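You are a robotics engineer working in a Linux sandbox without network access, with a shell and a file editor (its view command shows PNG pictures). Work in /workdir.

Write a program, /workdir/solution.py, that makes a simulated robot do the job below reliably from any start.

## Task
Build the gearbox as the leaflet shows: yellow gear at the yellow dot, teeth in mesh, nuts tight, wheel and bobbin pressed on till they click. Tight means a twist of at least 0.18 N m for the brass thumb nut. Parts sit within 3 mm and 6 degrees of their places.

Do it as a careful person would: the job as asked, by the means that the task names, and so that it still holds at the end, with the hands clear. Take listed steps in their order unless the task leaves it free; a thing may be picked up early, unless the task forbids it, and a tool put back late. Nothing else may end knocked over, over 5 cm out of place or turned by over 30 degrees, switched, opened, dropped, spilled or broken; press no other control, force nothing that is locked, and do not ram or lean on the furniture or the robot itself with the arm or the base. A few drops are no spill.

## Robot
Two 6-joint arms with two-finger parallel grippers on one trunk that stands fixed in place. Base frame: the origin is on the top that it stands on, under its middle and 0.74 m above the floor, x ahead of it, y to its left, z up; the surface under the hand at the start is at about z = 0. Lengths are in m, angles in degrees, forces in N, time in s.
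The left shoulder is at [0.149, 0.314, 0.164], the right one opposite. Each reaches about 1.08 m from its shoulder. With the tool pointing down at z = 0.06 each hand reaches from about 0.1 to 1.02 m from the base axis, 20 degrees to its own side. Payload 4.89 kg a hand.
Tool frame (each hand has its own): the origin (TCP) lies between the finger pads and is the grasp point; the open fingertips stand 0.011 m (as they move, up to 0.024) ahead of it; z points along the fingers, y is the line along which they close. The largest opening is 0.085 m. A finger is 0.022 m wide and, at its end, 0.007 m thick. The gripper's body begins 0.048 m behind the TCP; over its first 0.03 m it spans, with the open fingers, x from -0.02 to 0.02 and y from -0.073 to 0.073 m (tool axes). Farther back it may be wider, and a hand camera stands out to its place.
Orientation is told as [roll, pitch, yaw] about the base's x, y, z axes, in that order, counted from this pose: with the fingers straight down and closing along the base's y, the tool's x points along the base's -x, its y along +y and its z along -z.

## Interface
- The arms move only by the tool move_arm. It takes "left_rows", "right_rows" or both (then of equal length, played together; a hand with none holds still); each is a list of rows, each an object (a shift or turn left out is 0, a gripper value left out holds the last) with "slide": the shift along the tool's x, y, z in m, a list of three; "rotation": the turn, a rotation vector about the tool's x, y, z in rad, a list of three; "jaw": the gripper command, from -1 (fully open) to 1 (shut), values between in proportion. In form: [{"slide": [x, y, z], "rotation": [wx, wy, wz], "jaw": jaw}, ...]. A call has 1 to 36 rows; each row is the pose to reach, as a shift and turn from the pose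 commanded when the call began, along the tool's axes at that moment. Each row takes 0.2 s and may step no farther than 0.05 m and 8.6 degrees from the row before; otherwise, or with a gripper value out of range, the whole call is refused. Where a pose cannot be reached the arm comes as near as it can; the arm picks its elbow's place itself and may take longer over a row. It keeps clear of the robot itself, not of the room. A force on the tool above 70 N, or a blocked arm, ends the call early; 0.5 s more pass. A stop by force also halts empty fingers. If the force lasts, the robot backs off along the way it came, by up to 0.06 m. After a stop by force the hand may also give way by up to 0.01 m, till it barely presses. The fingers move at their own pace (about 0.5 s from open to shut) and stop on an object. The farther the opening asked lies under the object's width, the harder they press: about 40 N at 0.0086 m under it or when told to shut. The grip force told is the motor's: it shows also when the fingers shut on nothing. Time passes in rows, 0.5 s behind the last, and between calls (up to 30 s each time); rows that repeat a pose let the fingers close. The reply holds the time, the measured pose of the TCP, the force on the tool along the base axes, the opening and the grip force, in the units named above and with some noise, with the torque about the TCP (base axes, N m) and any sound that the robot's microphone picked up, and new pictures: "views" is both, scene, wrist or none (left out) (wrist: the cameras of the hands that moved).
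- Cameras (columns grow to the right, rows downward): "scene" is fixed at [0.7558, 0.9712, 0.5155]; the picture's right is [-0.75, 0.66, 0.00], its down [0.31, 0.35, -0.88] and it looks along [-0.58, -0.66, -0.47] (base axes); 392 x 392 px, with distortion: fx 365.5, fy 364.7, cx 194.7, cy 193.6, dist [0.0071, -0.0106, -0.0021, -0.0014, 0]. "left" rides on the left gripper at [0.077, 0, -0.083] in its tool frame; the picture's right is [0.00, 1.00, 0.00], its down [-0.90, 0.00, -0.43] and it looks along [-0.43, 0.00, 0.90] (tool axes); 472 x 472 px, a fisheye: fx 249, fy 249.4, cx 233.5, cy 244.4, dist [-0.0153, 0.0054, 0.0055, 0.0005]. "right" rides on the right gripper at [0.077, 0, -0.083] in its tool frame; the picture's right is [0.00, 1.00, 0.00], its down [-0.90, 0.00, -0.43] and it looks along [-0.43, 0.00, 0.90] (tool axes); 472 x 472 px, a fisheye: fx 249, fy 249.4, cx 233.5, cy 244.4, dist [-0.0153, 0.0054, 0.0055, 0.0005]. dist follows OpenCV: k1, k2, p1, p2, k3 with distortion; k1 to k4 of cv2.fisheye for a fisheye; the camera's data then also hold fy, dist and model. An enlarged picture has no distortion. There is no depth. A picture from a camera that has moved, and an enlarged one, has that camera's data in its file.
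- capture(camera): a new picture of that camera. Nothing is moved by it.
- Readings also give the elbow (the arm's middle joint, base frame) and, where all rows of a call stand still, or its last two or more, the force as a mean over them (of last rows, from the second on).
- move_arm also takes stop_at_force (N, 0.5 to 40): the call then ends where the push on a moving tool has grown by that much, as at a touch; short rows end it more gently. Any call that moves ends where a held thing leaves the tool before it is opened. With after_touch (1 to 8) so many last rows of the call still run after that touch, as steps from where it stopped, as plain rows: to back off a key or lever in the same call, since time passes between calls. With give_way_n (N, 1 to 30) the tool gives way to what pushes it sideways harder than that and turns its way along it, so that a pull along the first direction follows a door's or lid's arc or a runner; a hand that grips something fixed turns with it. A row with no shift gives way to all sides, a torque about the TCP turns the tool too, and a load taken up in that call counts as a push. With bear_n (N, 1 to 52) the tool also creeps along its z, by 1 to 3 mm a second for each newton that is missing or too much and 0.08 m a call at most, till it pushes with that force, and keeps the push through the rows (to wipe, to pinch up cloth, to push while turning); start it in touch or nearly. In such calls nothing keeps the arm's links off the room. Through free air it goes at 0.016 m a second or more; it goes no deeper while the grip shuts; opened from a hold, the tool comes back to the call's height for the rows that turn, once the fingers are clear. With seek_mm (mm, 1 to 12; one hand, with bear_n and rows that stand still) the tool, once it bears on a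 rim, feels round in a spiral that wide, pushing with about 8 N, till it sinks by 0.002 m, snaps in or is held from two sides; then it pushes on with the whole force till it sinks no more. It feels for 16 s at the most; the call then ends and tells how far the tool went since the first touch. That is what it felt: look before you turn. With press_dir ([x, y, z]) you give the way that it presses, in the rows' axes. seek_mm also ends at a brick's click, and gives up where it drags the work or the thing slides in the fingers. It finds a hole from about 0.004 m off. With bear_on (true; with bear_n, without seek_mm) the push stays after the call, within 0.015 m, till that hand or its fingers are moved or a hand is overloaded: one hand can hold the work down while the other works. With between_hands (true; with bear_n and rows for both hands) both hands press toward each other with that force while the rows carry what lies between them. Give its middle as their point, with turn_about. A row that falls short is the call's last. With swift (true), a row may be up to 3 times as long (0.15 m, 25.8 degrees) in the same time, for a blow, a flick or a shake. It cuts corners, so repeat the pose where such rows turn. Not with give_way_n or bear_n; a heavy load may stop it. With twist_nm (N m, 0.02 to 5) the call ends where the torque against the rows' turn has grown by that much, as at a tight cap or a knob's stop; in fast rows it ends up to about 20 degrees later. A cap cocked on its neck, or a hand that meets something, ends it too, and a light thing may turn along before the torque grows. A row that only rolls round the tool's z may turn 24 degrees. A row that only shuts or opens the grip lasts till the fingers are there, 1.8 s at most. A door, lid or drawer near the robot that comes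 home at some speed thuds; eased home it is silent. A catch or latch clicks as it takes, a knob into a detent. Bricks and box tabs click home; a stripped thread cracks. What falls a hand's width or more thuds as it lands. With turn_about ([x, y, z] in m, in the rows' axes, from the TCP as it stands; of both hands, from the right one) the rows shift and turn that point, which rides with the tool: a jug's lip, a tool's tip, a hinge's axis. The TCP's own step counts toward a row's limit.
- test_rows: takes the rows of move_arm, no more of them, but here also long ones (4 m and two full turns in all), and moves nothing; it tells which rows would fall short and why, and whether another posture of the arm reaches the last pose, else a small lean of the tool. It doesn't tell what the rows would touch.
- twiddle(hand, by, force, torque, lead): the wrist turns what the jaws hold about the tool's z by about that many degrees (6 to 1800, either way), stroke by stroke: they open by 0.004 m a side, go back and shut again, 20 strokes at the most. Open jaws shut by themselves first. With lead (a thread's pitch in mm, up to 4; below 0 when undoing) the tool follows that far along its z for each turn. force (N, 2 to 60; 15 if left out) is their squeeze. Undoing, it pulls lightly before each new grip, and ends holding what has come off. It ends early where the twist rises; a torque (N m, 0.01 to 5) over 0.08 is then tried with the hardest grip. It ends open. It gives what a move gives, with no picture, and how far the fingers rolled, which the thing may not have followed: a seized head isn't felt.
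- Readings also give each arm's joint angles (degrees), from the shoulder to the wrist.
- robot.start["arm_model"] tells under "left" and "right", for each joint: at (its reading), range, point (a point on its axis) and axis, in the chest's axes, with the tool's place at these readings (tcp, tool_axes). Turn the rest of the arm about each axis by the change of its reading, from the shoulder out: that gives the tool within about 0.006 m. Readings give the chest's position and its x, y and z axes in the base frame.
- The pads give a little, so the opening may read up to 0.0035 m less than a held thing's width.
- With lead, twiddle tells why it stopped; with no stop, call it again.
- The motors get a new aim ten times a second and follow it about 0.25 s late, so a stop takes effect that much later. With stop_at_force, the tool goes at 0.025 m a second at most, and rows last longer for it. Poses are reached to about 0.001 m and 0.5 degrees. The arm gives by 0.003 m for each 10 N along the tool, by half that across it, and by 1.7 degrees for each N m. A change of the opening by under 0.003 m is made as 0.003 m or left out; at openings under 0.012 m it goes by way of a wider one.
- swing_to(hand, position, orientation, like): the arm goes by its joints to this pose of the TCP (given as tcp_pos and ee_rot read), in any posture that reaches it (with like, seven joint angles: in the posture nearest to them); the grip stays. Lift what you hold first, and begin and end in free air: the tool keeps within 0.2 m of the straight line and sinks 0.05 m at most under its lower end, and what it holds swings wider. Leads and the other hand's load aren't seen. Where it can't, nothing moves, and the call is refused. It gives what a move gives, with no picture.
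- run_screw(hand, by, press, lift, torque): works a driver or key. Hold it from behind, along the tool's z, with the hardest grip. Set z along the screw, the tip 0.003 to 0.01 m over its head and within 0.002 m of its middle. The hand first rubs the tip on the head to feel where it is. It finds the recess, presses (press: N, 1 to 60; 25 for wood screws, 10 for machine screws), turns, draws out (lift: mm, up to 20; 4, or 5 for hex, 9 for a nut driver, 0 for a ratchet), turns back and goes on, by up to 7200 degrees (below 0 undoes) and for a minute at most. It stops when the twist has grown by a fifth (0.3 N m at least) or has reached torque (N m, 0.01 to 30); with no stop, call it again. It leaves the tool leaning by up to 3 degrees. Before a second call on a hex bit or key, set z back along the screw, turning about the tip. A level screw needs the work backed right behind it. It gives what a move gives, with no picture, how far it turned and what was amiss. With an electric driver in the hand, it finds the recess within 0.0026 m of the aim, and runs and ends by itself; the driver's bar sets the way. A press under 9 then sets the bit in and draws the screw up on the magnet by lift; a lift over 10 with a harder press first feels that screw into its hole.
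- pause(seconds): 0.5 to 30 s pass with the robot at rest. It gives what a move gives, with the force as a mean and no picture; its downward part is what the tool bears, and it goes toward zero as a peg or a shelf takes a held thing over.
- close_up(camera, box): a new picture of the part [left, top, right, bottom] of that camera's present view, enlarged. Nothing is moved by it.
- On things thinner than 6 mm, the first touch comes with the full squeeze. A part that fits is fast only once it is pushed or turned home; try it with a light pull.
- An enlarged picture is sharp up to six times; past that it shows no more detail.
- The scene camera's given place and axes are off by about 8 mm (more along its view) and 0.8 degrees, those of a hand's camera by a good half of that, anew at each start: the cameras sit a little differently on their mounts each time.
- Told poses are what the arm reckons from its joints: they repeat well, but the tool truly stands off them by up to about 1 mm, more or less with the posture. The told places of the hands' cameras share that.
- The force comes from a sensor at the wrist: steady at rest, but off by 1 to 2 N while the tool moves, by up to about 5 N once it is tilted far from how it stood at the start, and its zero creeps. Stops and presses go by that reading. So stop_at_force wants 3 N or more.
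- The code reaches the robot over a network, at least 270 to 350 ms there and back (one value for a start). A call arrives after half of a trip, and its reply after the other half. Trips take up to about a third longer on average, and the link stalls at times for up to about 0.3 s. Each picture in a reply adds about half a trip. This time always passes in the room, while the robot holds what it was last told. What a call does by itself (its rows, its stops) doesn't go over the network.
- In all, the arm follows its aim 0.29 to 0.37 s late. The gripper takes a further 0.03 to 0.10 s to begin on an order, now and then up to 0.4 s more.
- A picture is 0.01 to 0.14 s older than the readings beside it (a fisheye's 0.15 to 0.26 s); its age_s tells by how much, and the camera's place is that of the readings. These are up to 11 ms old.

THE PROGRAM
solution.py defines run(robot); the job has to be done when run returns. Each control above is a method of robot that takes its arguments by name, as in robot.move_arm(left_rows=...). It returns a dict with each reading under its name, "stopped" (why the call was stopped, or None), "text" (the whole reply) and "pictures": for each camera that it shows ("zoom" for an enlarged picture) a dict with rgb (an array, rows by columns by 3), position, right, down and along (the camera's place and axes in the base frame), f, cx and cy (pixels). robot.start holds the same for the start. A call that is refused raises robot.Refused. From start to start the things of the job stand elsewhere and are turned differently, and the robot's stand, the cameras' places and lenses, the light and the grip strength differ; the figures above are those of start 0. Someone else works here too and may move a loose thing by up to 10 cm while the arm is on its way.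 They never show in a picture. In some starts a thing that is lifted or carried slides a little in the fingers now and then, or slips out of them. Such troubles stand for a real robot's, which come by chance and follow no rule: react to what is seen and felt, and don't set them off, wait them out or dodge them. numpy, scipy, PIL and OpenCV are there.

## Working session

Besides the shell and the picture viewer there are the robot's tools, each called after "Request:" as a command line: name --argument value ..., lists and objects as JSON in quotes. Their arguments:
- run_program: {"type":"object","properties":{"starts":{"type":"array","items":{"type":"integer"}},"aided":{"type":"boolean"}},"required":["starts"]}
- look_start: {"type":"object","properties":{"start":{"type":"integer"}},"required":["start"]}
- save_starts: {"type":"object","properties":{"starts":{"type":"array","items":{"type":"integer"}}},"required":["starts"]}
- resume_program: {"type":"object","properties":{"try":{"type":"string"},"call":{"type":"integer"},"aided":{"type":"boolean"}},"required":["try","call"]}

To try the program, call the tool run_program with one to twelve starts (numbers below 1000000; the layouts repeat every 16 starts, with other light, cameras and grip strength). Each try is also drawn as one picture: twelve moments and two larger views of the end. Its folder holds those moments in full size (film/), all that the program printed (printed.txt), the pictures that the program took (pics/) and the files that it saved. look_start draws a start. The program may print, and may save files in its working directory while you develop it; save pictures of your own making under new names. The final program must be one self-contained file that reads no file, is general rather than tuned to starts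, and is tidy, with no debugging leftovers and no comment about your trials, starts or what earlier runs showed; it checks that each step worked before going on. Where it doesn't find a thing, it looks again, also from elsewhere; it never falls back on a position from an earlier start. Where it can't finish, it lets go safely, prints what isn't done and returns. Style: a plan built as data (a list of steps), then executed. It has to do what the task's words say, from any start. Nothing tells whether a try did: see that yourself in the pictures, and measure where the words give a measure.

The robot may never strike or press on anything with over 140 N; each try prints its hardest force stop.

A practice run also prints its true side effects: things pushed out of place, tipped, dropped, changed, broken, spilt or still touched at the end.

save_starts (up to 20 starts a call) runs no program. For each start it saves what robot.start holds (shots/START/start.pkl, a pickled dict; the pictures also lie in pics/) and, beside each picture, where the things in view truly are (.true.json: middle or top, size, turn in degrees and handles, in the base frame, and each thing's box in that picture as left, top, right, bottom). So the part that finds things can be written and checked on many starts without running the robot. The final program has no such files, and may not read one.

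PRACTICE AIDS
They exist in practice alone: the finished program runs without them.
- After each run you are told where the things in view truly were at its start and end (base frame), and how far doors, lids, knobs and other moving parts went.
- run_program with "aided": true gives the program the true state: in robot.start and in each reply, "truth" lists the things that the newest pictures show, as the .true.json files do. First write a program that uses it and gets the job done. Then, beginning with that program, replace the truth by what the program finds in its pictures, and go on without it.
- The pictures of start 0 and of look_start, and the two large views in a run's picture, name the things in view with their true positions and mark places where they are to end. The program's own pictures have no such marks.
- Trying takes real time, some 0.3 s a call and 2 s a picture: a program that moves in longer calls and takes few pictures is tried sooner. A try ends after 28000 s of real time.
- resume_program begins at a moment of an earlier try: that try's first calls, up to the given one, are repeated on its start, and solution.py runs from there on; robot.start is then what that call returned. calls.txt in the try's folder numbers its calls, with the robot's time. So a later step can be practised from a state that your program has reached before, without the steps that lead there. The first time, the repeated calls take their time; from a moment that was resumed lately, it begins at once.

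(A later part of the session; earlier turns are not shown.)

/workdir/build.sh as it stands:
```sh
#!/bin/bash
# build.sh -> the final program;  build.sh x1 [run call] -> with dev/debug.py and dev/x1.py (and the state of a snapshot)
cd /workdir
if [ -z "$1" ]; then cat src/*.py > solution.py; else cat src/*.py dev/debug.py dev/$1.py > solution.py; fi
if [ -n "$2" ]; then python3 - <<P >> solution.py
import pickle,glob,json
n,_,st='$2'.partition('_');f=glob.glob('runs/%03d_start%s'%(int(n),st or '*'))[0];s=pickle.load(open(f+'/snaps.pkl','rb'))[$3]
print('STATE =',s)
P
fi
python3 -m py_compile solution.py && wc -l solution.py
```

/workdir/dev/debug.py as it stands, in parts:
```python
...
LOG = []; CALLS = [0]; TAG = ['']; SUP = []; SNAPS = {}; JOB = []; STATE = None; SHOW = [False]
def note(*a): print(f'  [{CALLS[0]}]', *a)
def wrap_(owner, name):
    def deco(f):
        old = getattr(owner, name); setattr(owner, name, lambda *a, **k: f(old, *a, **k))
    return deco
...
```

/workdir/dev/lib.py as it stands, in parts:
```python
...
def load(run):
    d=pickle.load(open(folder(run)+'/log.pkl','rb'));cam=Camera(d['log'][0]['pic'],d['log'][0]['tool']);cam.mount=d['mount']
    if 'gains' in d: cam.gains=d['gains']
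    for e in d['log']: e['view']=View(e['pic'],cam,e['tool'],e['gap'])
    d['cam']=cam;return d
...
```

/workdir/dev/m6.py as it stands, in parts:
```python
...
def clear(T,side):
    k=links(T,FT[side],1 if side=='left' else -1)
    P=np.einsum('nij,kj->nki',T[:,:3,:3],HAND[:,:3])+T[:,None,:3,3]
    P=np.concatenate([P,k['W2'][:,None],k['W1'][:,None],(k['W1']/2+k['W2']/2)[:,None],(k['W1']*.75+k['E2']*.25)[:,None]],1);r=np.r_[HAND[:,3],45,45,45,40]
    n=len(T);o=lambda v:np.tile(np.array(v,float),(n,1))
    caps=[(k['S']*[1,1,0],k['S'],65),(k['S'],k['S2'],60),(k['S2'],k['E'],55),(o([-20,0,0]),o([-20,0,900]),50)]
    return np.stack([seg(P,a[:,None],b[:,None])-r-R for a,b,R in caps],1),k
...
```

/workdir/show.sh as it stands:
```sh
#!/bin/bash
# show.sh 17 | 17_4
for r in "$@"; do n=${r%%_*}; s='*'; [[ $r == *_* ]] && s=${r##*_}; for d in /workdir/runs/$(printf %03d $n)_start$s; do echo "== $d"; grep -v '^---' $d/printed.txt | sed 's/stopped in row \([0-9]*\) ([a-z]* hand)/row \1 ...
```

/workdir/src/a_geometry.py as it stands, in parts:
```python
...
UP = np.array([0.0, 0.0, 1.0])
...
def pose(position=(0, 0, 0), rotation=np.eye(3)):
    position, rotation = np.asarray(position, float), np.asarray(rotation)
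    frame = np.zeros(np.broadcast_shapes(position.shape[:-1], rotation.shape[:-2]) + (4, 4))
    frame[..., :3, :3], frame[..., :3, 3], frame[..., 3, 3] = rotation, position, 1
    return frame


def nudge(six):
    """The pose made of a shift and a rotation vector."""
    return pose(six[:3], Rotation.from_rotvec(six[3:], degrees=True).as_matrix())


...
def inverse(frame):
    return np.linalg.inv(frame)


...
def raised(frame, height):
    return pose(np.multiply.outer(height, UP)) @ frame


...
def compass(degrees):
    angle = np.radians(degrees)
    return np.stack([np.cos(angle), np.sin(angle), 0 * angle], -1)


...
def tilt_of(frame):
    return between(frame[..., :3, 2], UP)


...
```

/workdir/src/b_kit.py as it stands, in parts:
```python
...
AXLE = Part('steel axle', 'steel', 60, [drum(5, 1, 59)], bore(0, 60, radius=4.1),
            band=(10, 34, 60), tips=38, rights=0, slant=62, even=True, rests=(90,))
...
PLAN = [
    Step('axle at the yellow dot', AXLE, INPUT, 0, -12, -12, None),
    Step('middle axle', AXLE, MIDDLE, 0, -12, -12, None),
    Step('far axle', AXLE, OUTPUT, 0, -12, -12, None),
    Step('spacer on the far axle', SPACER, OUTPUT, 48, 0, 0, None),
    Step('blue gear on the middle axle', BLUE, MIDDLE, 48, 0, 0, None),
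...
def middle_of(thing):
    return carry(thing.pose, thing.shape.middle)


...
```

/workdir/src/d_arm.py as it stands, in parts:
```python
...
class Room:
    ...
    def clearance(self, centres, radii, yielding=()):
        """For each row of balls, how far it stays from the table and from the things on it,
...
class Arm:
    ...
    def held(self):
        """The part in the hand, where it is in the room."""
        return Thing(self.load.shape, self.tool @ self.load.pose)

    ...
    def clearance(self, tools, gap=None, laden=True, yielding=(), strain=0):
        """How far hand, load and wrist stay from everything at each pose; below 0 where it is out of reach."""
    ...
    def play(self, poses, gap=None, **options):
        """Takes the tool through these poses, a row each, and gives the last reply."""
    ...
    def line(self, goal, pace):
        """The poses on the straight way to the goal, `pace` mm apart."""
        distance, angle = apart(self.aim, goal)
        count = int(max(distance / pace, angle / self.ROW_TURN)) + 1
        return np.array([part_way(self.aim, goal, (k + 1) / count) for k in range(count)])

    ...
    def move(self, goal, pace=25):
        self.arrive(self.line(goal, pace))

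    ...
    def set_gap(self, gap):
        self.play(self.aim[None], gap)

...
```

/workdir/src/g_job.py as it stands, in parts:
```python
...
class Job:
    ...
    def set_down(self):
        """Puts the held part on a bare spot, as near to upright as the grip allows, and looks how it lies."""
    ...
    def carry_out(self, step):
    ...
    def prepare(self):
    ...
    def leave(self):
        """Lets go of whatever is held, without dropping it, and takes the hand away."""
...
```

```bash
cd /workdir && cat > dev/x9.py <<'E'
RNG = []; WANT = set()
class Enough(Exception): pass
@wrap_(Arm, 'travel')
def _(old, arm, goals, costs, gap=None):
    if arm.load and WANT:
        WANT.clear(); rng = RNG[0]; arm.move(raised(arm.aim, 30 + 25 * (arm.load.shape is AXLE)))
        m = pose(middle_of(arm.held))
        G = np.array([pose(rng.uniform(0, 50) * compass(rng.uniform(0, 360))) @ m @ nudge(np.r_[0, 0, 0, rng.uniform(30, 50) * compass(rng.uniform(0, 360))]) @ inverse(m) @ arm.aim for _ in range(30)])
        ok = [g for g in G if arm.clearance(arm.line(g, 10)).min() > 8]
        if ok: arm.move(ok[0])
        note('DROP', arm.load.shape.name, middle_of(arm.held), round(tilt_of(arm.held.pose)))
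        arm.set_gap(arm.load.shape.width + 12); arm.play(np.array([arm.aim] * 4)); arm.set_gap(0)
    return old(arm, goals, costs, gap)
@wrap_(Job, 'lower')
def _(old, job, step):
    note('LINED UP'); job.set_down(); raise Enough()
@wrap_(Arm, 'call')
def _(old, self, control, **a):
    r = old(self, control, **a)
    if LOG and LOG[-1]['n'] == CALLS[0]: LOG[-1]['truth'] = r.get('truth')
    return r
def _run(robot):
    job = Job(robot); Job.TRIES = 4; job.prepare()
    RNG.append(np.random.default_rng(int(job.arm.first_view.rgb.sum()) % 100000))
    for k in [0, *RNG[0].permutation([4, 5, 6, 11, 12])[:3]]:
        WANT.add(1)
        try: job.carry_out(PLAN[k])
        except Enough: pass
        except Trouble as t: print('FAILED', t); job.leave()
    job.leave()
E
./build.sh x9
```

```text
1854 solution.py
```

Request:
run_program --starts '[8,13,20,26]' --aided true

```text
start 8: the program ran to its end; ended at 768 s after 298 calls; force stops 0; side effects: none; picture: runs/027_start8/film.png
truly, at the start (base frame, m): steel axle middle [0.148, -0.014, 0.048], turned -45.0 degrees; steel axle middle [0.18, -0.046, 0.048], turned -45.0 degrees; steel axle middle [0.212, -0.078, 0.048], turned -45.0 degrees; small yellow gear middle [0.166, -0.138, 0.044], turned -45.0 degrees; blue double gear middle [0.463, -0.35, 0.027], turned -45.0 degrees; white spacer middle [0.289, -0.476, 0.006], turned -92.0 degrees; white spacer middle [0.091, -0.134, 0.02], turned 96.0 degrees; large red gear middle [0.468, -0.454, 0.038], turned -45.0 degrees; teal bridge bar middle [0.343, -0.209, 0.03], turned -45.0 degrees; brass thumb nut middle [0.111, -0.214, 0.022], turned 131.0 degrees; brass thumb nut middle [0.398, -0.498, 0.022], turned 27.0 degrees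; black hand wheel middle [0.106, -0.078, 0.023], turned -45.0 degrees; green bobbin middle [0.541, -0.399, 0.029], turned -45.0 degrees; gearbox leaflet middle [0.431, -0.064, 0.133], turned -46.0 degrees
truly, at the end (base frame, m): steel axle middle [0.149, -0.014, 0.048], turned -45.0 degrees; steel axle middle [0.18, -0.046, 0.048], turned -45.0 degrees; steel axle middle [0.265, -0.571, 0.03], turned 165.0 degrees; small yellow gear middle [0.166, -0.138, 0.044], turned -45.0 degrees; blue double gear middle [0.35, -0.597, 0.013], turned -90.0 degrees; white spacer middle [0.289, -0.476, 0.006], turned -92.0 degrees; white spacer middle [0.091, -0.134, 0.02], turned 96.0 degrees; large red gear middle [0.606, -0.513, 0.024], turned 12.0 degrees; teal bridge bar middle [0.343, -0.209, 0.03], turned -45.0 degrees; brass thumb nut middle [0.111, -0.214, 0.022], turned 131.0 degrees; brass thumb nut middle [0.398, -0.498, 0.022], turned 27.0 degrees; black hand wheel middle [0.106, -0.078, 0.023], turned -45.0 degrees; green bobbin middle [-0.074, -0.173, 0.015], turned 31.0 degrees; gearbox base middle [0.269, -0.283, 0.052], turned -45.0 degrees
--------------------------------------------------------------------------------------------------------------------------------------------------------------------------------------------------------------------------------------------------------------------------------------------------------------------------------------------------------------------------------------------------------------------------------------------------------------------------------------------------------------------------------------------------------------------------------------------------------------------------------------------------------------------------------------------------------------------------------------------------------------------------------------------------------------------------------------------------------------------------------------------------------------------------------------------------------------------------------------------------------------------------------------------------------------------------------------------------------------------------------------------------------------------------------------------------------------------------------------------------------------------------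-------------------------------------------------------------------------------------------------------------------------------------------------------------------------------------------------------------------------------------------------------------------------------------------------------------------------------------------------------------------------------------------------------------------------------------------------------------------------------------------------------------------------------------------------------------------------------------------------------------------------------------------------------------------------------------------------------------------------------------------------------------------------------------------------------------------------------------------------------------------------------------------------------------------------------------------------------------------------------------------------------------------------------------------------------------------------------------------------------------------------------------------------------------------------------------------------------------------------------------------------------------------------------------------------------------------------

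start 13: the program ran to its end; ended at 953 s after 397 calls; force stops 0; side effects: none; picture: runs/027_start13/film.png
truly, at the start (base frame, m): steel axle middle [0.552, 0.417, 0.048], turned -135.0 degrees; steel axle middle [0.52, 0.385, 0.048], turned -135.0 degrees; steel axle middle [0.488, 0.354, 0.048], turned -135.0 degrees; small yellow gear middle [0.428, 0.4, 0.044], turned -135.0 degrees; blue double gear middle [0.259, 0.082, 0.027], turned -119.0 degrees; white spacer middle [0.1, 0.247, 0.009], turned -136.0 degrees; white spacer middle [0.423, 0.595, 0.006], turned -6.0 degrees; large red gear middle [0.112, 0.098, 0.038], turned -135.0 degrees; teal bridge bar middle [0.357, 0.223, 0.03], turned -135.0 degrees; brass thumb nut middle [0.382, 0.462, 0.022], turned -108.0 degrees; brass thumb nut middle [0.038, 0.212, 0.008], turned 39.0 degrees; black hand wheel middle [0.488, 0.46, 0.023], turned -135.0 degrees; green bobbin middle [0.166, 0.025, 0.029], turned -135.0 degrees; gearbox leaflet middle [0.528, 0.127, 0.133], turned -134.0 degrees; gearbox kit board middle [0.308, 0.272, 0.015], turned -135.0 degrees; gearbox base middle [0.283, 0.297, 0.052], turned -135.0 degrees
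truly, at the end (base frame, m): steel axle middle [0.43, 0.417, 0.019], turned -158.0 degrees; steel axle middle [0.28, 0.583, 0.03], turned -60.0 degrees; steel axle middle [0.488, 0.354, 0.048], turned -135.0 degrees; small yellow gear middle [0.336, 0.584, 0.03], turned -66.0 degrees; blue double gear middle [0.259, 0.082, 0.027], turned -119.0 degrees; white spacer middle [0.1, 0.247, 0.009], turned -136.0 degrees; white spacer middle [0.423, 0.595, 0.006], turned -6.0 degrees; large red gear middle [-0.061, 0.186, 0.024], turned -156.0 degrees; teal bridge bar middle [0.357, 0.223, 0.03], turned -135.0 degrees; brass thumb nut middle [0.382, 0.462, 0.022], turned -108.0 degrees; brass thumb nut middle [0.038, 0.212, 0.008], turned 39.0 degrees; black hand wheel middle [0.364, 0.662, 0.009], turned -20.0 degrees; green bobbin middle [0.166, 0.025, 0.029], turned -135.0 degrees; gearbox base middle [0.283, 0.297, 0.052], turned -135.0 degrees; gearbox kit board middle [0.308, 0.272, 0.015], turned -135.0 degrees
----------------------------------------------------------------------------------------------------------------------------------------------------------------------------------------------------------------------------------------------------------------------------------------------------------------------------------------------------------------------------------------------------------------------------------------------------------------------------------------------------------------------------------------------------------------------------------------------------------------------------------------------------------------------------------------------------------------------------------------------------------------------------------------------------------------------------------------------------------------------------------------------------------------------------------------------------------------------------------------------------------------------------------------------------------------------------------------------------------------------------------------------------------------------------------------------------------------------------------------------------------------------------------------------------------------------------------------------------------------------------------------------------------------------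-----------------------------------------------------------------------------------------------------------------------------------------------------------------------------------------------------------------------------------------------------------------------------------------------------------------------------------------------------------------------------------------------------------------------------------------------------------------------------------------------------------------------------------------------------------------------------------------------------------------------------------------------------------------------------------------------------------------------------------------------------------------------------------------------------------------------------------------------------------------------------------------------------------------------------------------------------------------------------------------------------------------------------------------------------------------------------------------------------------------------------------------------------------------------------

start 20: the program ran to its end; ended at 1018 s after 388 calls; force stops 0; side effects: none; picture: runs/027_start20/film.png
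truly, at the start (base frame, m): steel axle middle [0.148, -0.014, 0.048], turned -45.0 degrees; steel axle middle [0.18, -0.046, 0.048], turned -45.0 degrees; steel axle middle [0.212, -0.078, 0.048], turned -45.0 degrees; small yellow gear middle [0.166, -0.138, 0.044], turned -45.0 degrees; blue double gear middle [0.488, -0.324, 0.027], turned -150.0 degrees; white spacer middle [0.297, -0.486, 0.006], turned -137.0 degrees; large red gear middle [0.468, -0.454, 0.038], turned -45.0 degrees; teal bridge bar middle [0.343, -0.209, 0.03], turned -45.0 degrees; brass thumb nut middle [0.037, -0.188, 0.012], turned -38.0 degrees; brass thumb nut middle [0.355, -0.454, 0.022], turned 20.0 degrees; black hand wheel middle [0.106, -0.078, 0.023], turned -45.0 degrees; green bobbin middle [0.541, -0.399, 0.029], turned -45.0 degrees; gearbox leaflet middle [0.487, -0.088, 0.133], turned -46.0 degrees; gearbox kit board middle [0.293, -0.258, 0.015], turned -45.0 degrees; gearbox base middle [0.269, -0.283, 0.052], turned -45.0 degrees
truly, at the end (base frame, m): steel axle middle [0.149, -0.012, 0.048], turned -41.0 degrees; steel axle middle [0.279, -0.614, 0.005], turned 143.0 degrees; steel axle middle [0.273, -0.042, 0.005], turned -36.0 degrees; small yellow gear middle [-0.075, -0.174, 0.03], turned 30.0 degrees; blue double gear middle [0.486, -0.323, 0.027], turned -150.0 degrees; white spacer middle [0.297, -0.486, 0.006], turned -137.0 degrees; large red gear middle [0.435, -0.625, 0.024], turned -72.0 degrees; teal bridge bar middle [0.34, -0.209, 0.03], turned -44.0 degrees; brass thumb nut middle [0.037, -0.188, 0.012], turned -38.0 degrees; brass thumb nut middle [0.354, -0.454, 0.022], turned 20.0 degrees; black hand wheel middle [0.102, -0.08, 0.023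], turned -45.0 degrees; green bobbin middle [0.295, -0.589, 0.02], turned -137.0 degrees; gearbox base middle [0.267, -0.282, 0.052], turned -45.0 degrees
------------------------------------------------------------------------------------------------------------------------------------------------------------------------------------------------------------------------------------------------------------------------------------------------------------------------------------------------------------------------------------------------------------------------------------------------------------------------------------------------------------------------------------------------------------------------------------------------------------------------------------------------------------------------------------------------------------------------------------------------------------------------------------------------------------------------------------------------------------------------------------------------------------------------------------------------------------------------------------------------------------------------------------------------------------------------------------------------------------------------------------------------------------------------------------------------------------------------------------------------------------------------------------------------------------------------------------------------------------------------------------------------------------------------------------------------------------------------------------------------------------------------------------------------------------------------------------------------------------------------------------------------------------------------------------------------------------------------------------------------------------------------------------------------------------------------------------------------------------------------------------------------------------------------------------------------------------------------------------------------------------------------------------------------------------------------------------------------------------------------------------------------------------------------------------------------------------------------------------------------------------------------------------------------------------------------------------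---------------------------------------------------------------------------------------------------------------------------------------------------------------------------------------------------------------------------------------------------------------

start 26: the program ran to its end; ended at 1040 s after 437 calls; force stops 0; side effects: none; picture: runs/027_start26/film.png
truly, at the start (base frame, m): steel axle middle [0.148, -0.014, 0.048], turned -45.0 degrees; steel axle middle [0.18, -0.046, 0.048], turned -45.0 degrees; steel axle middle [0.212, -0.078, 0.048], turned -45.0 degrees; small yellow gear middle [0.166, -0.138, 0.044], turned -45.0 degrees; blue double gear middle [0.463, -0.35, 0.027], turned -45.0 degrees; white spacer middle [0.4, -0.385, 0.02], turned -45.0 degrees; white spacer middle [0.059, -0.156, 0.02], turned 128.0 degrees; large red gear middle [0.515, -0.512, 0.03], turned -39.0 degrees; teal bridge bar middle [0.343, -0.209, 0.03], turned -45.0 degrees; brass thumb nut middle [0.05, -0.238, 0.008], turned 133.0 degrees; brass thumb nut middle [0.369, -0.461, 0.022], turned -25.0 degrees; black hand wheel middle [0.106, -0.078, 0.023], turned -45.0 degrees; green bobbin middle [0.541, -0.399, 0.029], turned -45.0 degrees; gearbox leaflet middle [0.57, -0.151, 0.133], turned -55.0 degrees; gearbox kit board middle [0.293, -0.258, 0.015], turned -45.0 degrees; gearbox base middle [0.269, -0.283, 0.052], turned -45.0 degrees
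truly, at the end (base frame, m): steel axle middle [0.148, -0.014, 0.048], turned -45.0 degrees; steel axle middle [0.265, -0.037, 0.005], turned -88.0 degrees; steel axle middle [0.265, -0.569, 0.03], turned 165.0 degrees; small yellow gear middle [-0.074, -0.172, 0.03], turned 66.0 degrees; blue double gear middle [0.463, -0.35, 0.027], turned -45.0 degrees; white spacer middle [0.4, -0.385, 0.02], turned -45.0 degrees; white spacer middle [0.059, -0.156, 0.02], turned 128.0 degrees; large red gear middle [0.605, -0.513, 0.024], turned -6.0 degrees; teal bridge bar middle [0.343, -0.209, 0.03], turned -45.0 degrees; brass thumb nut middle [0.05, -0.238, 0.008], turned 133.0 degrees; brass thumb nut middle [0.369, -0.461, 0.022], turned -25.0 degrees; black hand wheel middle [0.351, -0.597, 0.009], turned -128.0 degrees; green bobbin middle [0.541, -0.399, 0.029], turned -45.0 degrees; gearbox base middle [0.269, -0.283, 0.052], turned -45.0 degrees
-----------------------------------------------------------------------------------------------------------------------------------------------------------------------------------------------------------------------------------------------------------------------------------------------------------------------------------------------------------------------------------------------------------------------------------------------------------------------------------------------------------------------------------------------------------------------------------------------------------------------------------------------------------------------------------------------------------------------------------------------------------------------------------------------------------------------------------------------------------------------------------------------------------------------------------------------------------------------------------------------------------------------------------------------------------------------------------------------------------------------------------------------------------------------------------------------------------------------------------------------------------------------------------------------------------------------------------------------------------------------------------------------------------------------------------------------------------------------------------------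----------------------------------------------------------------------------------------------------------------------------------------------------------------------------------------------------------------------------------------------------------------------------------------------------------------------------------------------------------------------------------------------------------------------------------------------------------------------------------------------------------------------------------------------------------------------------------------------------------------------------------------------------------------------------------------------------------------------------------------------------------------------------------------------------------------------------------------------------------------------------------------------------------------------------------------------------------------------------------------------------------------------------------------------------------------------------------------------------------
```

```bash
cd /workdir; for r in 27_8 27_13 27_20 27_26; do echo "== $r"; ./show.sh $r | sed -n '/snap/,$p' | grep -vE "snap|set down|move_arm|weight|slipped out|picked.*slant 0 " | cut -c1-135 | head -60; done
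```

```text
== 27_8
 [86] DROP steel axle [ 223. -108.1 127.1] 34
 [94] inspect [213. -78.] steel axle -> [0.23, 0.28]
 [98] inspect [ 227. -107.] steel axle -> [0.11, 0.16]
 [98] overview (20, 90)
 [112] inspect [212. -78.] steel axle -> [0.22, 0.35]
 [116] inspect [275. -87.] steel axle -> steel axle [282.4 -82.2 18.6] tilt 96 [0.14, 0.76]
 [116] drag out steel axle [282.4 -82.2 18.6]
 [123] dragged to [250.3 -66.1 18.6] tool 0
axle at the yellow dot: the steel axle lay where the hand could not take it
 [129] inspect [250. -66.] steel axle -> [0.12, 0.28]
 [133] inspect [279. -86.] steel axle -> steel axle [281.6 -83.8 17.8] tilt 79 [0.14, 0.62]
 [140] picked steel axle slant 55 tool 25 middle [-6.2 -0.2 28.7] gap 10.0
 [143] in hand: tool 55 lean 0 shift [0.2 0.5 0.2] turn [-0.5 0.2 -0. ] [0.54, 0.56, 0.55]
 [144] LINED UP
 [146] in hand: tool 55 lean 2 shift [-1.5 0. -1.5] turn [ 0. -2.2 0. ] [0.67, 0.67, 0.67]
 [153] inspect [ 266. -570.] steel axle -> steel axle [ 265.3 -571.2 29.9] tilt 0 [0.79]
 [161] DROP blue double gear [ 464. -352.2 81.1] 41
 [170] inspect [ 463. -350.] blue double gear -> [0.12, 0.16]
 [174] inspect [ 464. -351.] blue double gear -> [0.0, 0.17]
 [174] overview (20, 90)
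 [188] inspect [ 458. -334.] blue double gear -> blue double gear [ 457.6 -332.6 30.5] tilt 7 [0.31, 0.67]
 [196] in hand: tool 0 lean 1 shift [-0.2 -0.2 -0. ] turn [ 0.1 -0.7 -0.1] [0.6, 0.6, 0.6]
 [197] LINED UP
 [199] in hand: tool 0 lean 1 shift [0. 0. 0.] turn [ 0.1 -0.1 -0. ] [0.65, 0.65, 0.66]
 [206] inspect [ 350. -597.] blue double gear -> blue double gear [ 350.1 -597.5 12.8] tilt 0 [0.63]
 [214] DROP large red gear [ 460.2 -456.7 91.9] 49
 [223] inspect [ 468. -454.] large red gear -> [0.12, 0.22]
 [227] inspect [ 459. -457.] large red gear -> [0.09, 0.31]
 [227] overview (20, 90)
 [241] inspect [ 476. -439.] large red gear -> large red gear [ 476.5 -436.9 42. ] tilt 5 [0.42, 0.59]
 [249] in hand: tool 0 lean 0 shift [-0.2 0.1 -0.1] turn [-0.2 0.2 0.2] [0.64, 0.64, 0.64]
 [250] LINED UP
 [252] in hand: tool 0 lean 0 shift [-0. 0. -0.] turn [ 0. -0.1 0.1] [0.64, 0.64, 0.64]
 [259] inspect [ 605. -512.] large red gear -> large red gear [ 605.4 -512.7 23.8] tilt 0 [0.65]
 [267] DROP green bobbin [ 535.3 -386.5 82.2] 35
 [276] inspect [ 541. -399.] green bobbin -> green bobbin [ 524.5 -393.4 30. ] tilt 2 [0.22, 0.62]
 [284] in hand: tool 0 lean 1 shift [-0.9 0.1 0.5] turn [-0.1 -1.2 0. ] [0.6, 0.62, 0.62]
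 [285] LINED UP
 [287] in hand: tool 0 lean 2 shift [-0.5 -0. 0.4] turn [ 0. -0.4 0. ] [0.56, 0.55, 0.46]
 [294] inspect [ -74. -173.] green bobbin -> green bobbin [ -74.1 -172.8 14.9] tilt 0 [0.75]
== 27_13
 [87] DROP steel axle [526.8 409.6 126.4] 33
 [95] inspect [551. 418.] steel axle -> [0.22, 0.35]
 [99] inspect [525. 414.] steel axle -> [0.08, 0.31]
 [99] overview (20, 90)
 [114] inspect [551. 417.] steel axle -> [0.19, 0.35]
 [118] inspect [137. 16.] steel axle -> [0.11, 0.0]
 [122] inspect [196. 68.] steel axle -> [0.08, 0.05]
 [122] overview (-120, 0)
 [136] inspect [551. 417.] steel axle -> [0.13, 0.3]
 [140] inspect [518. 432.] steel axle -> [0.13, 0.31]
 [144] inspect [516. 487.] steel axle -> [0.09, 0.28]
 [149] inspect [ 42. 140.] steel axle -> [0.06, 0.15]
 [153] inspect [452. 435.] steel axle -> [0.02, 0.01]
 [153] overview (-40, 180)
 [167] inspect [551. 417.] steel axle -> [0.24, 0.31]
 [173] inspect [517. 435.] steel axle -> steel axle [514.2 442.5 21. ] tilt 87 [0.3, 0.5, 0.14, 0.53]
axle at the yellow dot: the steel axle is no longer where it was seen
 [181] inspect [519. 386.] steel axle -> steel axle [519.7 385.9 47.7] tilt 0 [0.7]
 [189] in hand: tool 0 lean 1 shift [ 0.5 0.3 -0.2] turn [-0.1 0.6 0. ] [0.55, 0.56, 0.59]
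 [190] LINED UP
 [192] in hand: tool 0 lean 1 shift [-0.1 0. 0. ] turn [-0.1 -0. 0. ] [0.58, 0.63, 0.61]
 [199] inspect [279. 584.] steel axle -> steel axle [279.9 583.3 30.2] tilt 0 [0.69]
 [208] DROP large red gear [135.5 133.4 91.6] 37
 [217] inspect [112. 98.] large red gear -> [0.02, 0.08]
 [221] inspect [136. 131.] large red gear -> large red gear [135.8 143.4 38.5] tilt 0 [0.62]
 [229] in hand: tool 0 lean 1 shift [-0.3 0.3 -0. ] turn [-0.2 -0.8 -0. ] [0.59, 0.59, 0.59]
 [230] LINED UP
 [232] in hand: tool 0 lean 1 shift [ 0. 0. -0.1] turn [ 0.1 -0.2 -0. ] [0.57, 0.58, 0.59]
 [239] inspect [-60. 187.] large red gear -> large red gear [-60.1 186.7 24. ] tilt 0 [0.64]
 [247] DROP small yellow gear [378.7 395.2 98. ] 49
 [256] inspect [428. 400.] small yellow gear -> [0.0, 0.21]
 [260] inspect [383. 395.] small yellow gear -> [0.1, 0.32]
 [260] overview (20, 90)
 [275] inspect [406. 439.] small yellow gear -> small yellow gear [411.7 445.4 26.4] tilt 99 [0.13, 0.53]
 [281] picked small yellow gear slant 65 tool 34 middle [15.1 0.1 29.3] gap 18.1
 [284] in hand: tool 60 lean 6 shift [-1.2 0.2 0.5] turn [-0.1 0.7 -0.5] [0.49, 0.62, 0.6]
 [291] inspect [364. 670.] small yellow gear -> small yellow gear [364. 664.9 29.7] tilt 0 [0.69]
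 [299] in hand: tool 0 lean 0 shift [-0.2 -0.3 -0.1] turn [ 0.2 -0.2 0.3] [0.64, 0.64, 0.51]
 [300] LINED UP
 [302] in hand: tool 0 lean 0 shift [ 0. 0.1 -0.1] turn [-0. -0.1 -0.3] [0.66, 0.66, 0.66]
 [309] inspect [335. 583.] small yellow gear -> small yellow gear [335.5 583.2 30.3] tilt 0 [0.7]
 [317] DROP black hand wheel [528.9 449.7 76.7] 31
 [326] inspect [488. 460.] black hand wheel -> [0.04, 0.11]
 [330] inspect [532. 448.] black hand wheel -> [0.06, 0.16]
 [330] overview (20, 90)
 [344] inspect [578. 462.] black hand wheel -> black hand wheel [579.1 465.7 16.8] tilt 90 [0.3, 0.64]
 [350] picked black hand wheel slant 70 tool 20 middle [-0.2 0.4 18.2] gap 33.7
 [352] in hand: tool 50 lean 21 shift [-0.7 -0.3 0.2] turn [ 0. -1.4 -0. ] [0.72, 0.73, 0.73]
 [359] inspect [591. 555.] black hand wheel -> black hand wheel [590.1 553.8 8.8] tilt 180 [0.7]
 [365] picked black hand wheel slant 135 tool 45 middle [-5.9 -0.2 18.4] gap 34.0
 [368] in hand: tool 45 lean 90 shift [-0.1 0.4 0.3] turn [-0. -0.3 -0. ] [0.48, 0.51, 0.54]
 [375] inspect [590. 612.] black hand wheel -> black hand wheel [594.6 612.4 16.5] tilt 89 [0.29, 0.7]
 [381] picked black hand wheel slant 25 tool 64 middle [-6.2 0.5 13.5] gap 33.7
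 [384] in hand: tool 25 lean 0 shift [-0.4 -0.2 0.2] turn [ 0.2 -0.2 0. ] [0.63, 0.65, 0.65]
 [385] LINED UP
 [387] in hand: tool 5 lean 20 shift [-0.1 0. 0.2] turn [ 0. 0. -0.] [0.63, 0.65, 0.64]
 [394] inspect [364. 669.] black hand wheel -> black hand wheel [363.9 661.7 9. ] tilt 0 [0.67]
== 27_20
 [87] DROP steel axle [228.2 -91.3 127.2] 33
 [95] inspect [213. -78.] steel axle -> [0.24, 0.33]
 [99] inspect [228. -87.] steel axle -> [0.15, 0.23]
 [99] overview (20, 90)
 [113] inspect [212. -78.] steel axle -> [0.2, 0.36]
 [117] inspect [ 38. -168.] steel axle -> [0.13, 0.22]
 [121] inspect [262. -61.] steel axle -> [0.14, 0.32]
 [121] overview (-120, 0)
 [139] inspect [212. -78.] steel axle -> steel axle [197.5 -72.7 26.3] tilt 90 [0.15, 0.45, 0.14, 0.31, 0.22, 0.33]
 [139] drag out steel axle [197.5 -72.7 26.3]
 [146] dragged to [ 182.5 -117.8 26.3] tool 25
axle at the yellow dot: the steel axle lay where the hand could not take it
 [152] inspect [ 182. -118.] steel axle -> [0.0, 0.0]
 [158] inspect [191. -51.] steel axle -> steel axle [185.2 -41.6 48.3] tilt 0 [0.49, 0.45, 0.57, 0.43]
axle at the yellow dot: the steel axle is no longer where it was seen
 [166] inspect [181. -46.] steel axle -> steel axle [185.7 -41.5 47.7] tilt 0 [0.62]
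 [174] in hand: tool 0 lean 0 shift [-0.6 -0.5 0. ] turn [0.2 0.1 0. ] [0.38, 0.43, 0.41]
 [175] LINED UP
 [177] in hand: tool 0 lean 0 shift [ 0.6 -0.1 0.2] turn [ 0.2 -0.1 0. ] [0.48, 0.52, 0.45]
 [184] inspect [ 293. -598.] steel axle -> [0.24, 0.34]
 [192] DROP green bobbin [ 527.3 -357.4 84.2] 37
 [201] inspect [ 541. -400.] green bobbin -> [0.03, 0.09]
 [205] inspect [ 521. -351.] green bobbin -> green bobbin [ 528.1 -360.9 29. ] tilt 0 [0.83]
 [213] in hand: tool 0 lean 0 shift [-0.2 0.5 -0.1] turn [ 0. -0.1 0. ] [0.59, 0.6, 0.6]
 [214] LINED UP
 [216] in hand: tool 0 lean 0 shift [ 0.1 0.1 -0. ] turn [-0.1 0.1 0. ] [0.6, 0.6, 0.52]
 [223] inspect [ 295. -598.] green bobbin -> green bobbin [ 295. -589.5 20.1] tilt 21 [0.27, 0.75]
 [231] DROP large red gear [ 494.1 -485.7 91.7] 36
 [240] inspect [ 468. -454.] large red gear -> [0.04, 0.12]
 [244] inspect [ 494. -485.] large red gear -> [0.1, 0.14]
 [244] overview (20, 90)
 [259] inspect [ 505. -511.] large red gear -> large red gear [ 508.7 -512.8 31.2] tilt 16 [0.22, 0.67]
 [263] inspect [212. -78.] steel axle -> [0.24, 0.33]
 [267] inspect [262. -64.] steel axle -> [0.12, 0.22]
 [275] in hand: tool 0 lean 1 shift [ 0.2 -0.5 -0.2] turn [ 0.4 -0.3 0.1] [0.62, 0.63, 0.27]
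 [276] LINED UP
 [278] in hand: tool 0 lean 1 shift [-0. -0. -0.2] turn [ 0.1 -0.2 -0. ] [0.69, 0.7, 0.7]
 [285] inspect [ 435. -625.] large red gear -> large red gear [ 434.6 -625.6 24. ] tilt 0 [0.67]
 [293] DROP small yellow gear [ 146.8 -136. 97.7] 44
 [302] inspect [ 167. -138.] small yellow gear -> [0.0, 0.0]
 [306] inspect [ 149. -133.] small yellow gear -> [0.0, 0.0]
 [306] overview (20, 90)
 [321] inspect [ 86. -212.] small yellow gear -> small yellow gear [ 81.1 -213.5 21.4] tilt 117 [0.12, 0.55]
 [325] inspect [212. -78.] steel axle -> [0.22, 0.35]
 [329] inspect [269. -69.] steel axle -> [0.12, 0.33]
 [333] inspect [ 307. -573.] steel axle -> [0.05, 0.17]
 [340] picked small yellow gear slant 145 tool 29 middle [-11.4 0.2 16.4] gap 18.0
 [343] in hand: tool 70 lean 76 shift [ 0.4 -0. -0.2] turn [ 0.1 -0.8 0.2] [0.67, 0.7, 0.7]
 [350] inspect [ -74. -174.] small yellow gear -> small yellow gear [ -68.4 -170.3 13.6] tilt 100 [0.13, 0.62]
 [356] picked small yellow gear slant 70 tool 30 middle [-12.9 -0.2 25.2] gap 18.0
 [359] in hand: tool 65 lean 4 shift [0.1 0.2 0.6] turn [0. 0.8 0.5] [0.71, 0.71, 0.7]
 [366] inspect [-130. -174.] small yellow gear -> small yellow gear [-132.8 -174.7 29.8] tilt 0 [0.75]
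 [375] in hand: tool 0 lean 1 shift [-0.3 0.4 -0.1] turn [-0.2 -0.4 0.1] [0.69, 0.7, 0.71]
 [376] LINED UP
 [378] in hand: tool 0 lean 0 shift [-0.1 -0. -0.1] turn [ 0. -0.1 -0.1] [0.74, 0.75, 0.59]
 [385] inspect [ -74. -173.] small yellow gear -> small yellow gear [ -74.3 -173.6 29.6] tilt 0 [0.75]
== 27_26
 [85] DROP steel axle [218.7 -41.6 126.3] 35
 [93] inspect [181. -46.] steel axle -> [0.2, 0.32]
 [97] inspect [224. -41.] steel axle -> [0.1, 0.24]
 [97] overview (20, 90)
 [111] inspect [181. -46.] steel axle -> [0.18, 0.32]
 [115] inspect [ 80. -118.] steel axle -> [0.12, 0.22]
 [119] inspect [ 207. -261.] steel axle -> [0.13, 0.3]
 [119] overview (-120, 0)
 [133] inspect [181. -46.] steel axle -> [0.12, 0.28]
 [137] inspect [ 82. -116.] steel axle -> [0.1, 0.17]
 [141] inspect [ 18. -322.] steel axle -> [0.02, 0.07]
 [146] inspect [ 166. -350.] steel axle -> [0.05, 0.1]
 [150] inspect [ 20. -133.] steel axle -> [0.12, 0.18]
 [150] overview (-40, 180)
 [165] inspect [181. -46.] steel axle -> [0.2, 0.3]
 [169] inspect [ 80. -116.] steel axle -> [0.13, 0.22]
 [173] inspect [ -2. -73.] steel axle -> [0.11, 0.2]
 [177] inspect [242. -45.] steel axle -> [0.14, 0.25]
 [181] inspect [ 207. -260.] steel axle -> [0.08, 0.24]
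 [185] inspect [ 141. -192.] steel axle -> [0.0, 0.0]
 [189] inspect [ 415. -347.] steel axle -> [0.01, 0.0]
 [193] inspect [ 264. -278.] steel axle -> [0.15, 0.18]
 [201] in hand: tool 0 lean 1 shift [0.2 0.1 0. ] turn [-0.1 0.4 -0. ] [0.53, 0.54, 0.5]
 [202] LINED UP
 [204] in hand: tool 0 lean 0 shift [-0.1 0. -0. ] turn [ 0.1 -0.1 0. ] [0.65, 0.65, 0.56]
 [211] inspect [ 264. -570.] steel axle -> steel axle [ 264.6 -569.9 29.6] tilt 0 [0.71]
hand wheel clicked onto the yellow gear: the black hand wheel is no longer where it was seen
 [220] inspect [107. -78.] black hand wheel -> [0.0, 0.13]
 [224] inspect [107. -77.] black hand wheel -> [0.0, 0.07]
 [224] overview (20, 90)
 [238] inspect [181. -46.] steel axle -> [0.19, 0.28]
 [242] inspect [213. -78.] steel axle -> [0.22, 0.3]
 [246] inspect [ 79. -118.] steel axle -> [0.12, 0.22]
 [250] inspect [248. -45.] steel axle -> [0.16, 0.37]
 [254] inspect [ 79. -117.] black hand wheel -> black hand wheel [ 80.5 -116.9 22.9] tilt 0 [0.74]
 [262] DROP black hand wheel [ 79.8 -116.7 76.9] 41
 [271] inspect [ 80. -117.] black hand wheel -> [0.0, 0.0]
 [275] inspect [ 78. -120.] black hand wheel -> [0.01, 0.0]
 [275] overview (20, 90)
 [289] inspect [181. -46.] steel axle -> [0.19, 0.29]
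 [293] inspect [213. -78.] steel axle -> [0.2, 0.32]
 [297] inspect [ 83. -149.] steel axle -> [0.14, 0.18]
 [301] inspect [ 136. -187.] steel axle -> [0.0, 0.0]
 [305] inspect [ 83. -149.] black hand wheel -> black hand wheel [ 85.6 -145.5 25.4] tilt 11 [0.3, 0.72]
 [313] in hand: tool 0 lean 0 shift [-0.2 0.4 0.3] turn [ 0.2 -0.1 -0. ] [0.63, 0.64, 0.34]
 [314] LINED UP
 [316] in hand: tool 0 lean 0 shift [-0.1 0. 0.1] turn [ 0.1 -0.1 -0. ] [0.65, 0.65, 0.68]
 [323] inspect [ 351. -598.] black hand wheel -> black hand wheel [ 350.9 -597.3 8.9] tilt 0 [0.68]
 [332] DROP small yellow gear [ 184.1 -174. 97.1] 37
 [341] inspect [ 167. -138.] small yellow gear -> [0.01, 0.0]
 [345] inspect [ 187. -172.] small yellow gear -> [0.08, 0.0]
 [345] overview (20, 90)
 [359] inspect [ 161. -196.] small yellow gear -> small yellow gear [ 161.6 -193.4 43.9] tilt 0 [0.66]
 [363] inspect [181. -46.] steel axle -> [0.2, 0.32]
 [367] inspect [213. -78.] steel axle -> [0.19, 0.3]
 [371] inspect [ 364. -580.] steel axle -> [0.17, 0.2]
 [376] inspect [ 34. -202.] steel axle -> [0.04, 0.13]
 [384] in hand: tool 0 lean 0 shift [ 0. -0.3 0. ] turn [ 0.2 -0.2 -0. ] [0.61, 0.61, 0.61]
 [385] LINED UP
 [387] in hand: tool 0 lean 1 shift [-0.3 0.1 0.1] turn [ 0. -0.3 -0.1] [0.61, 0.61, 0.61]
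```

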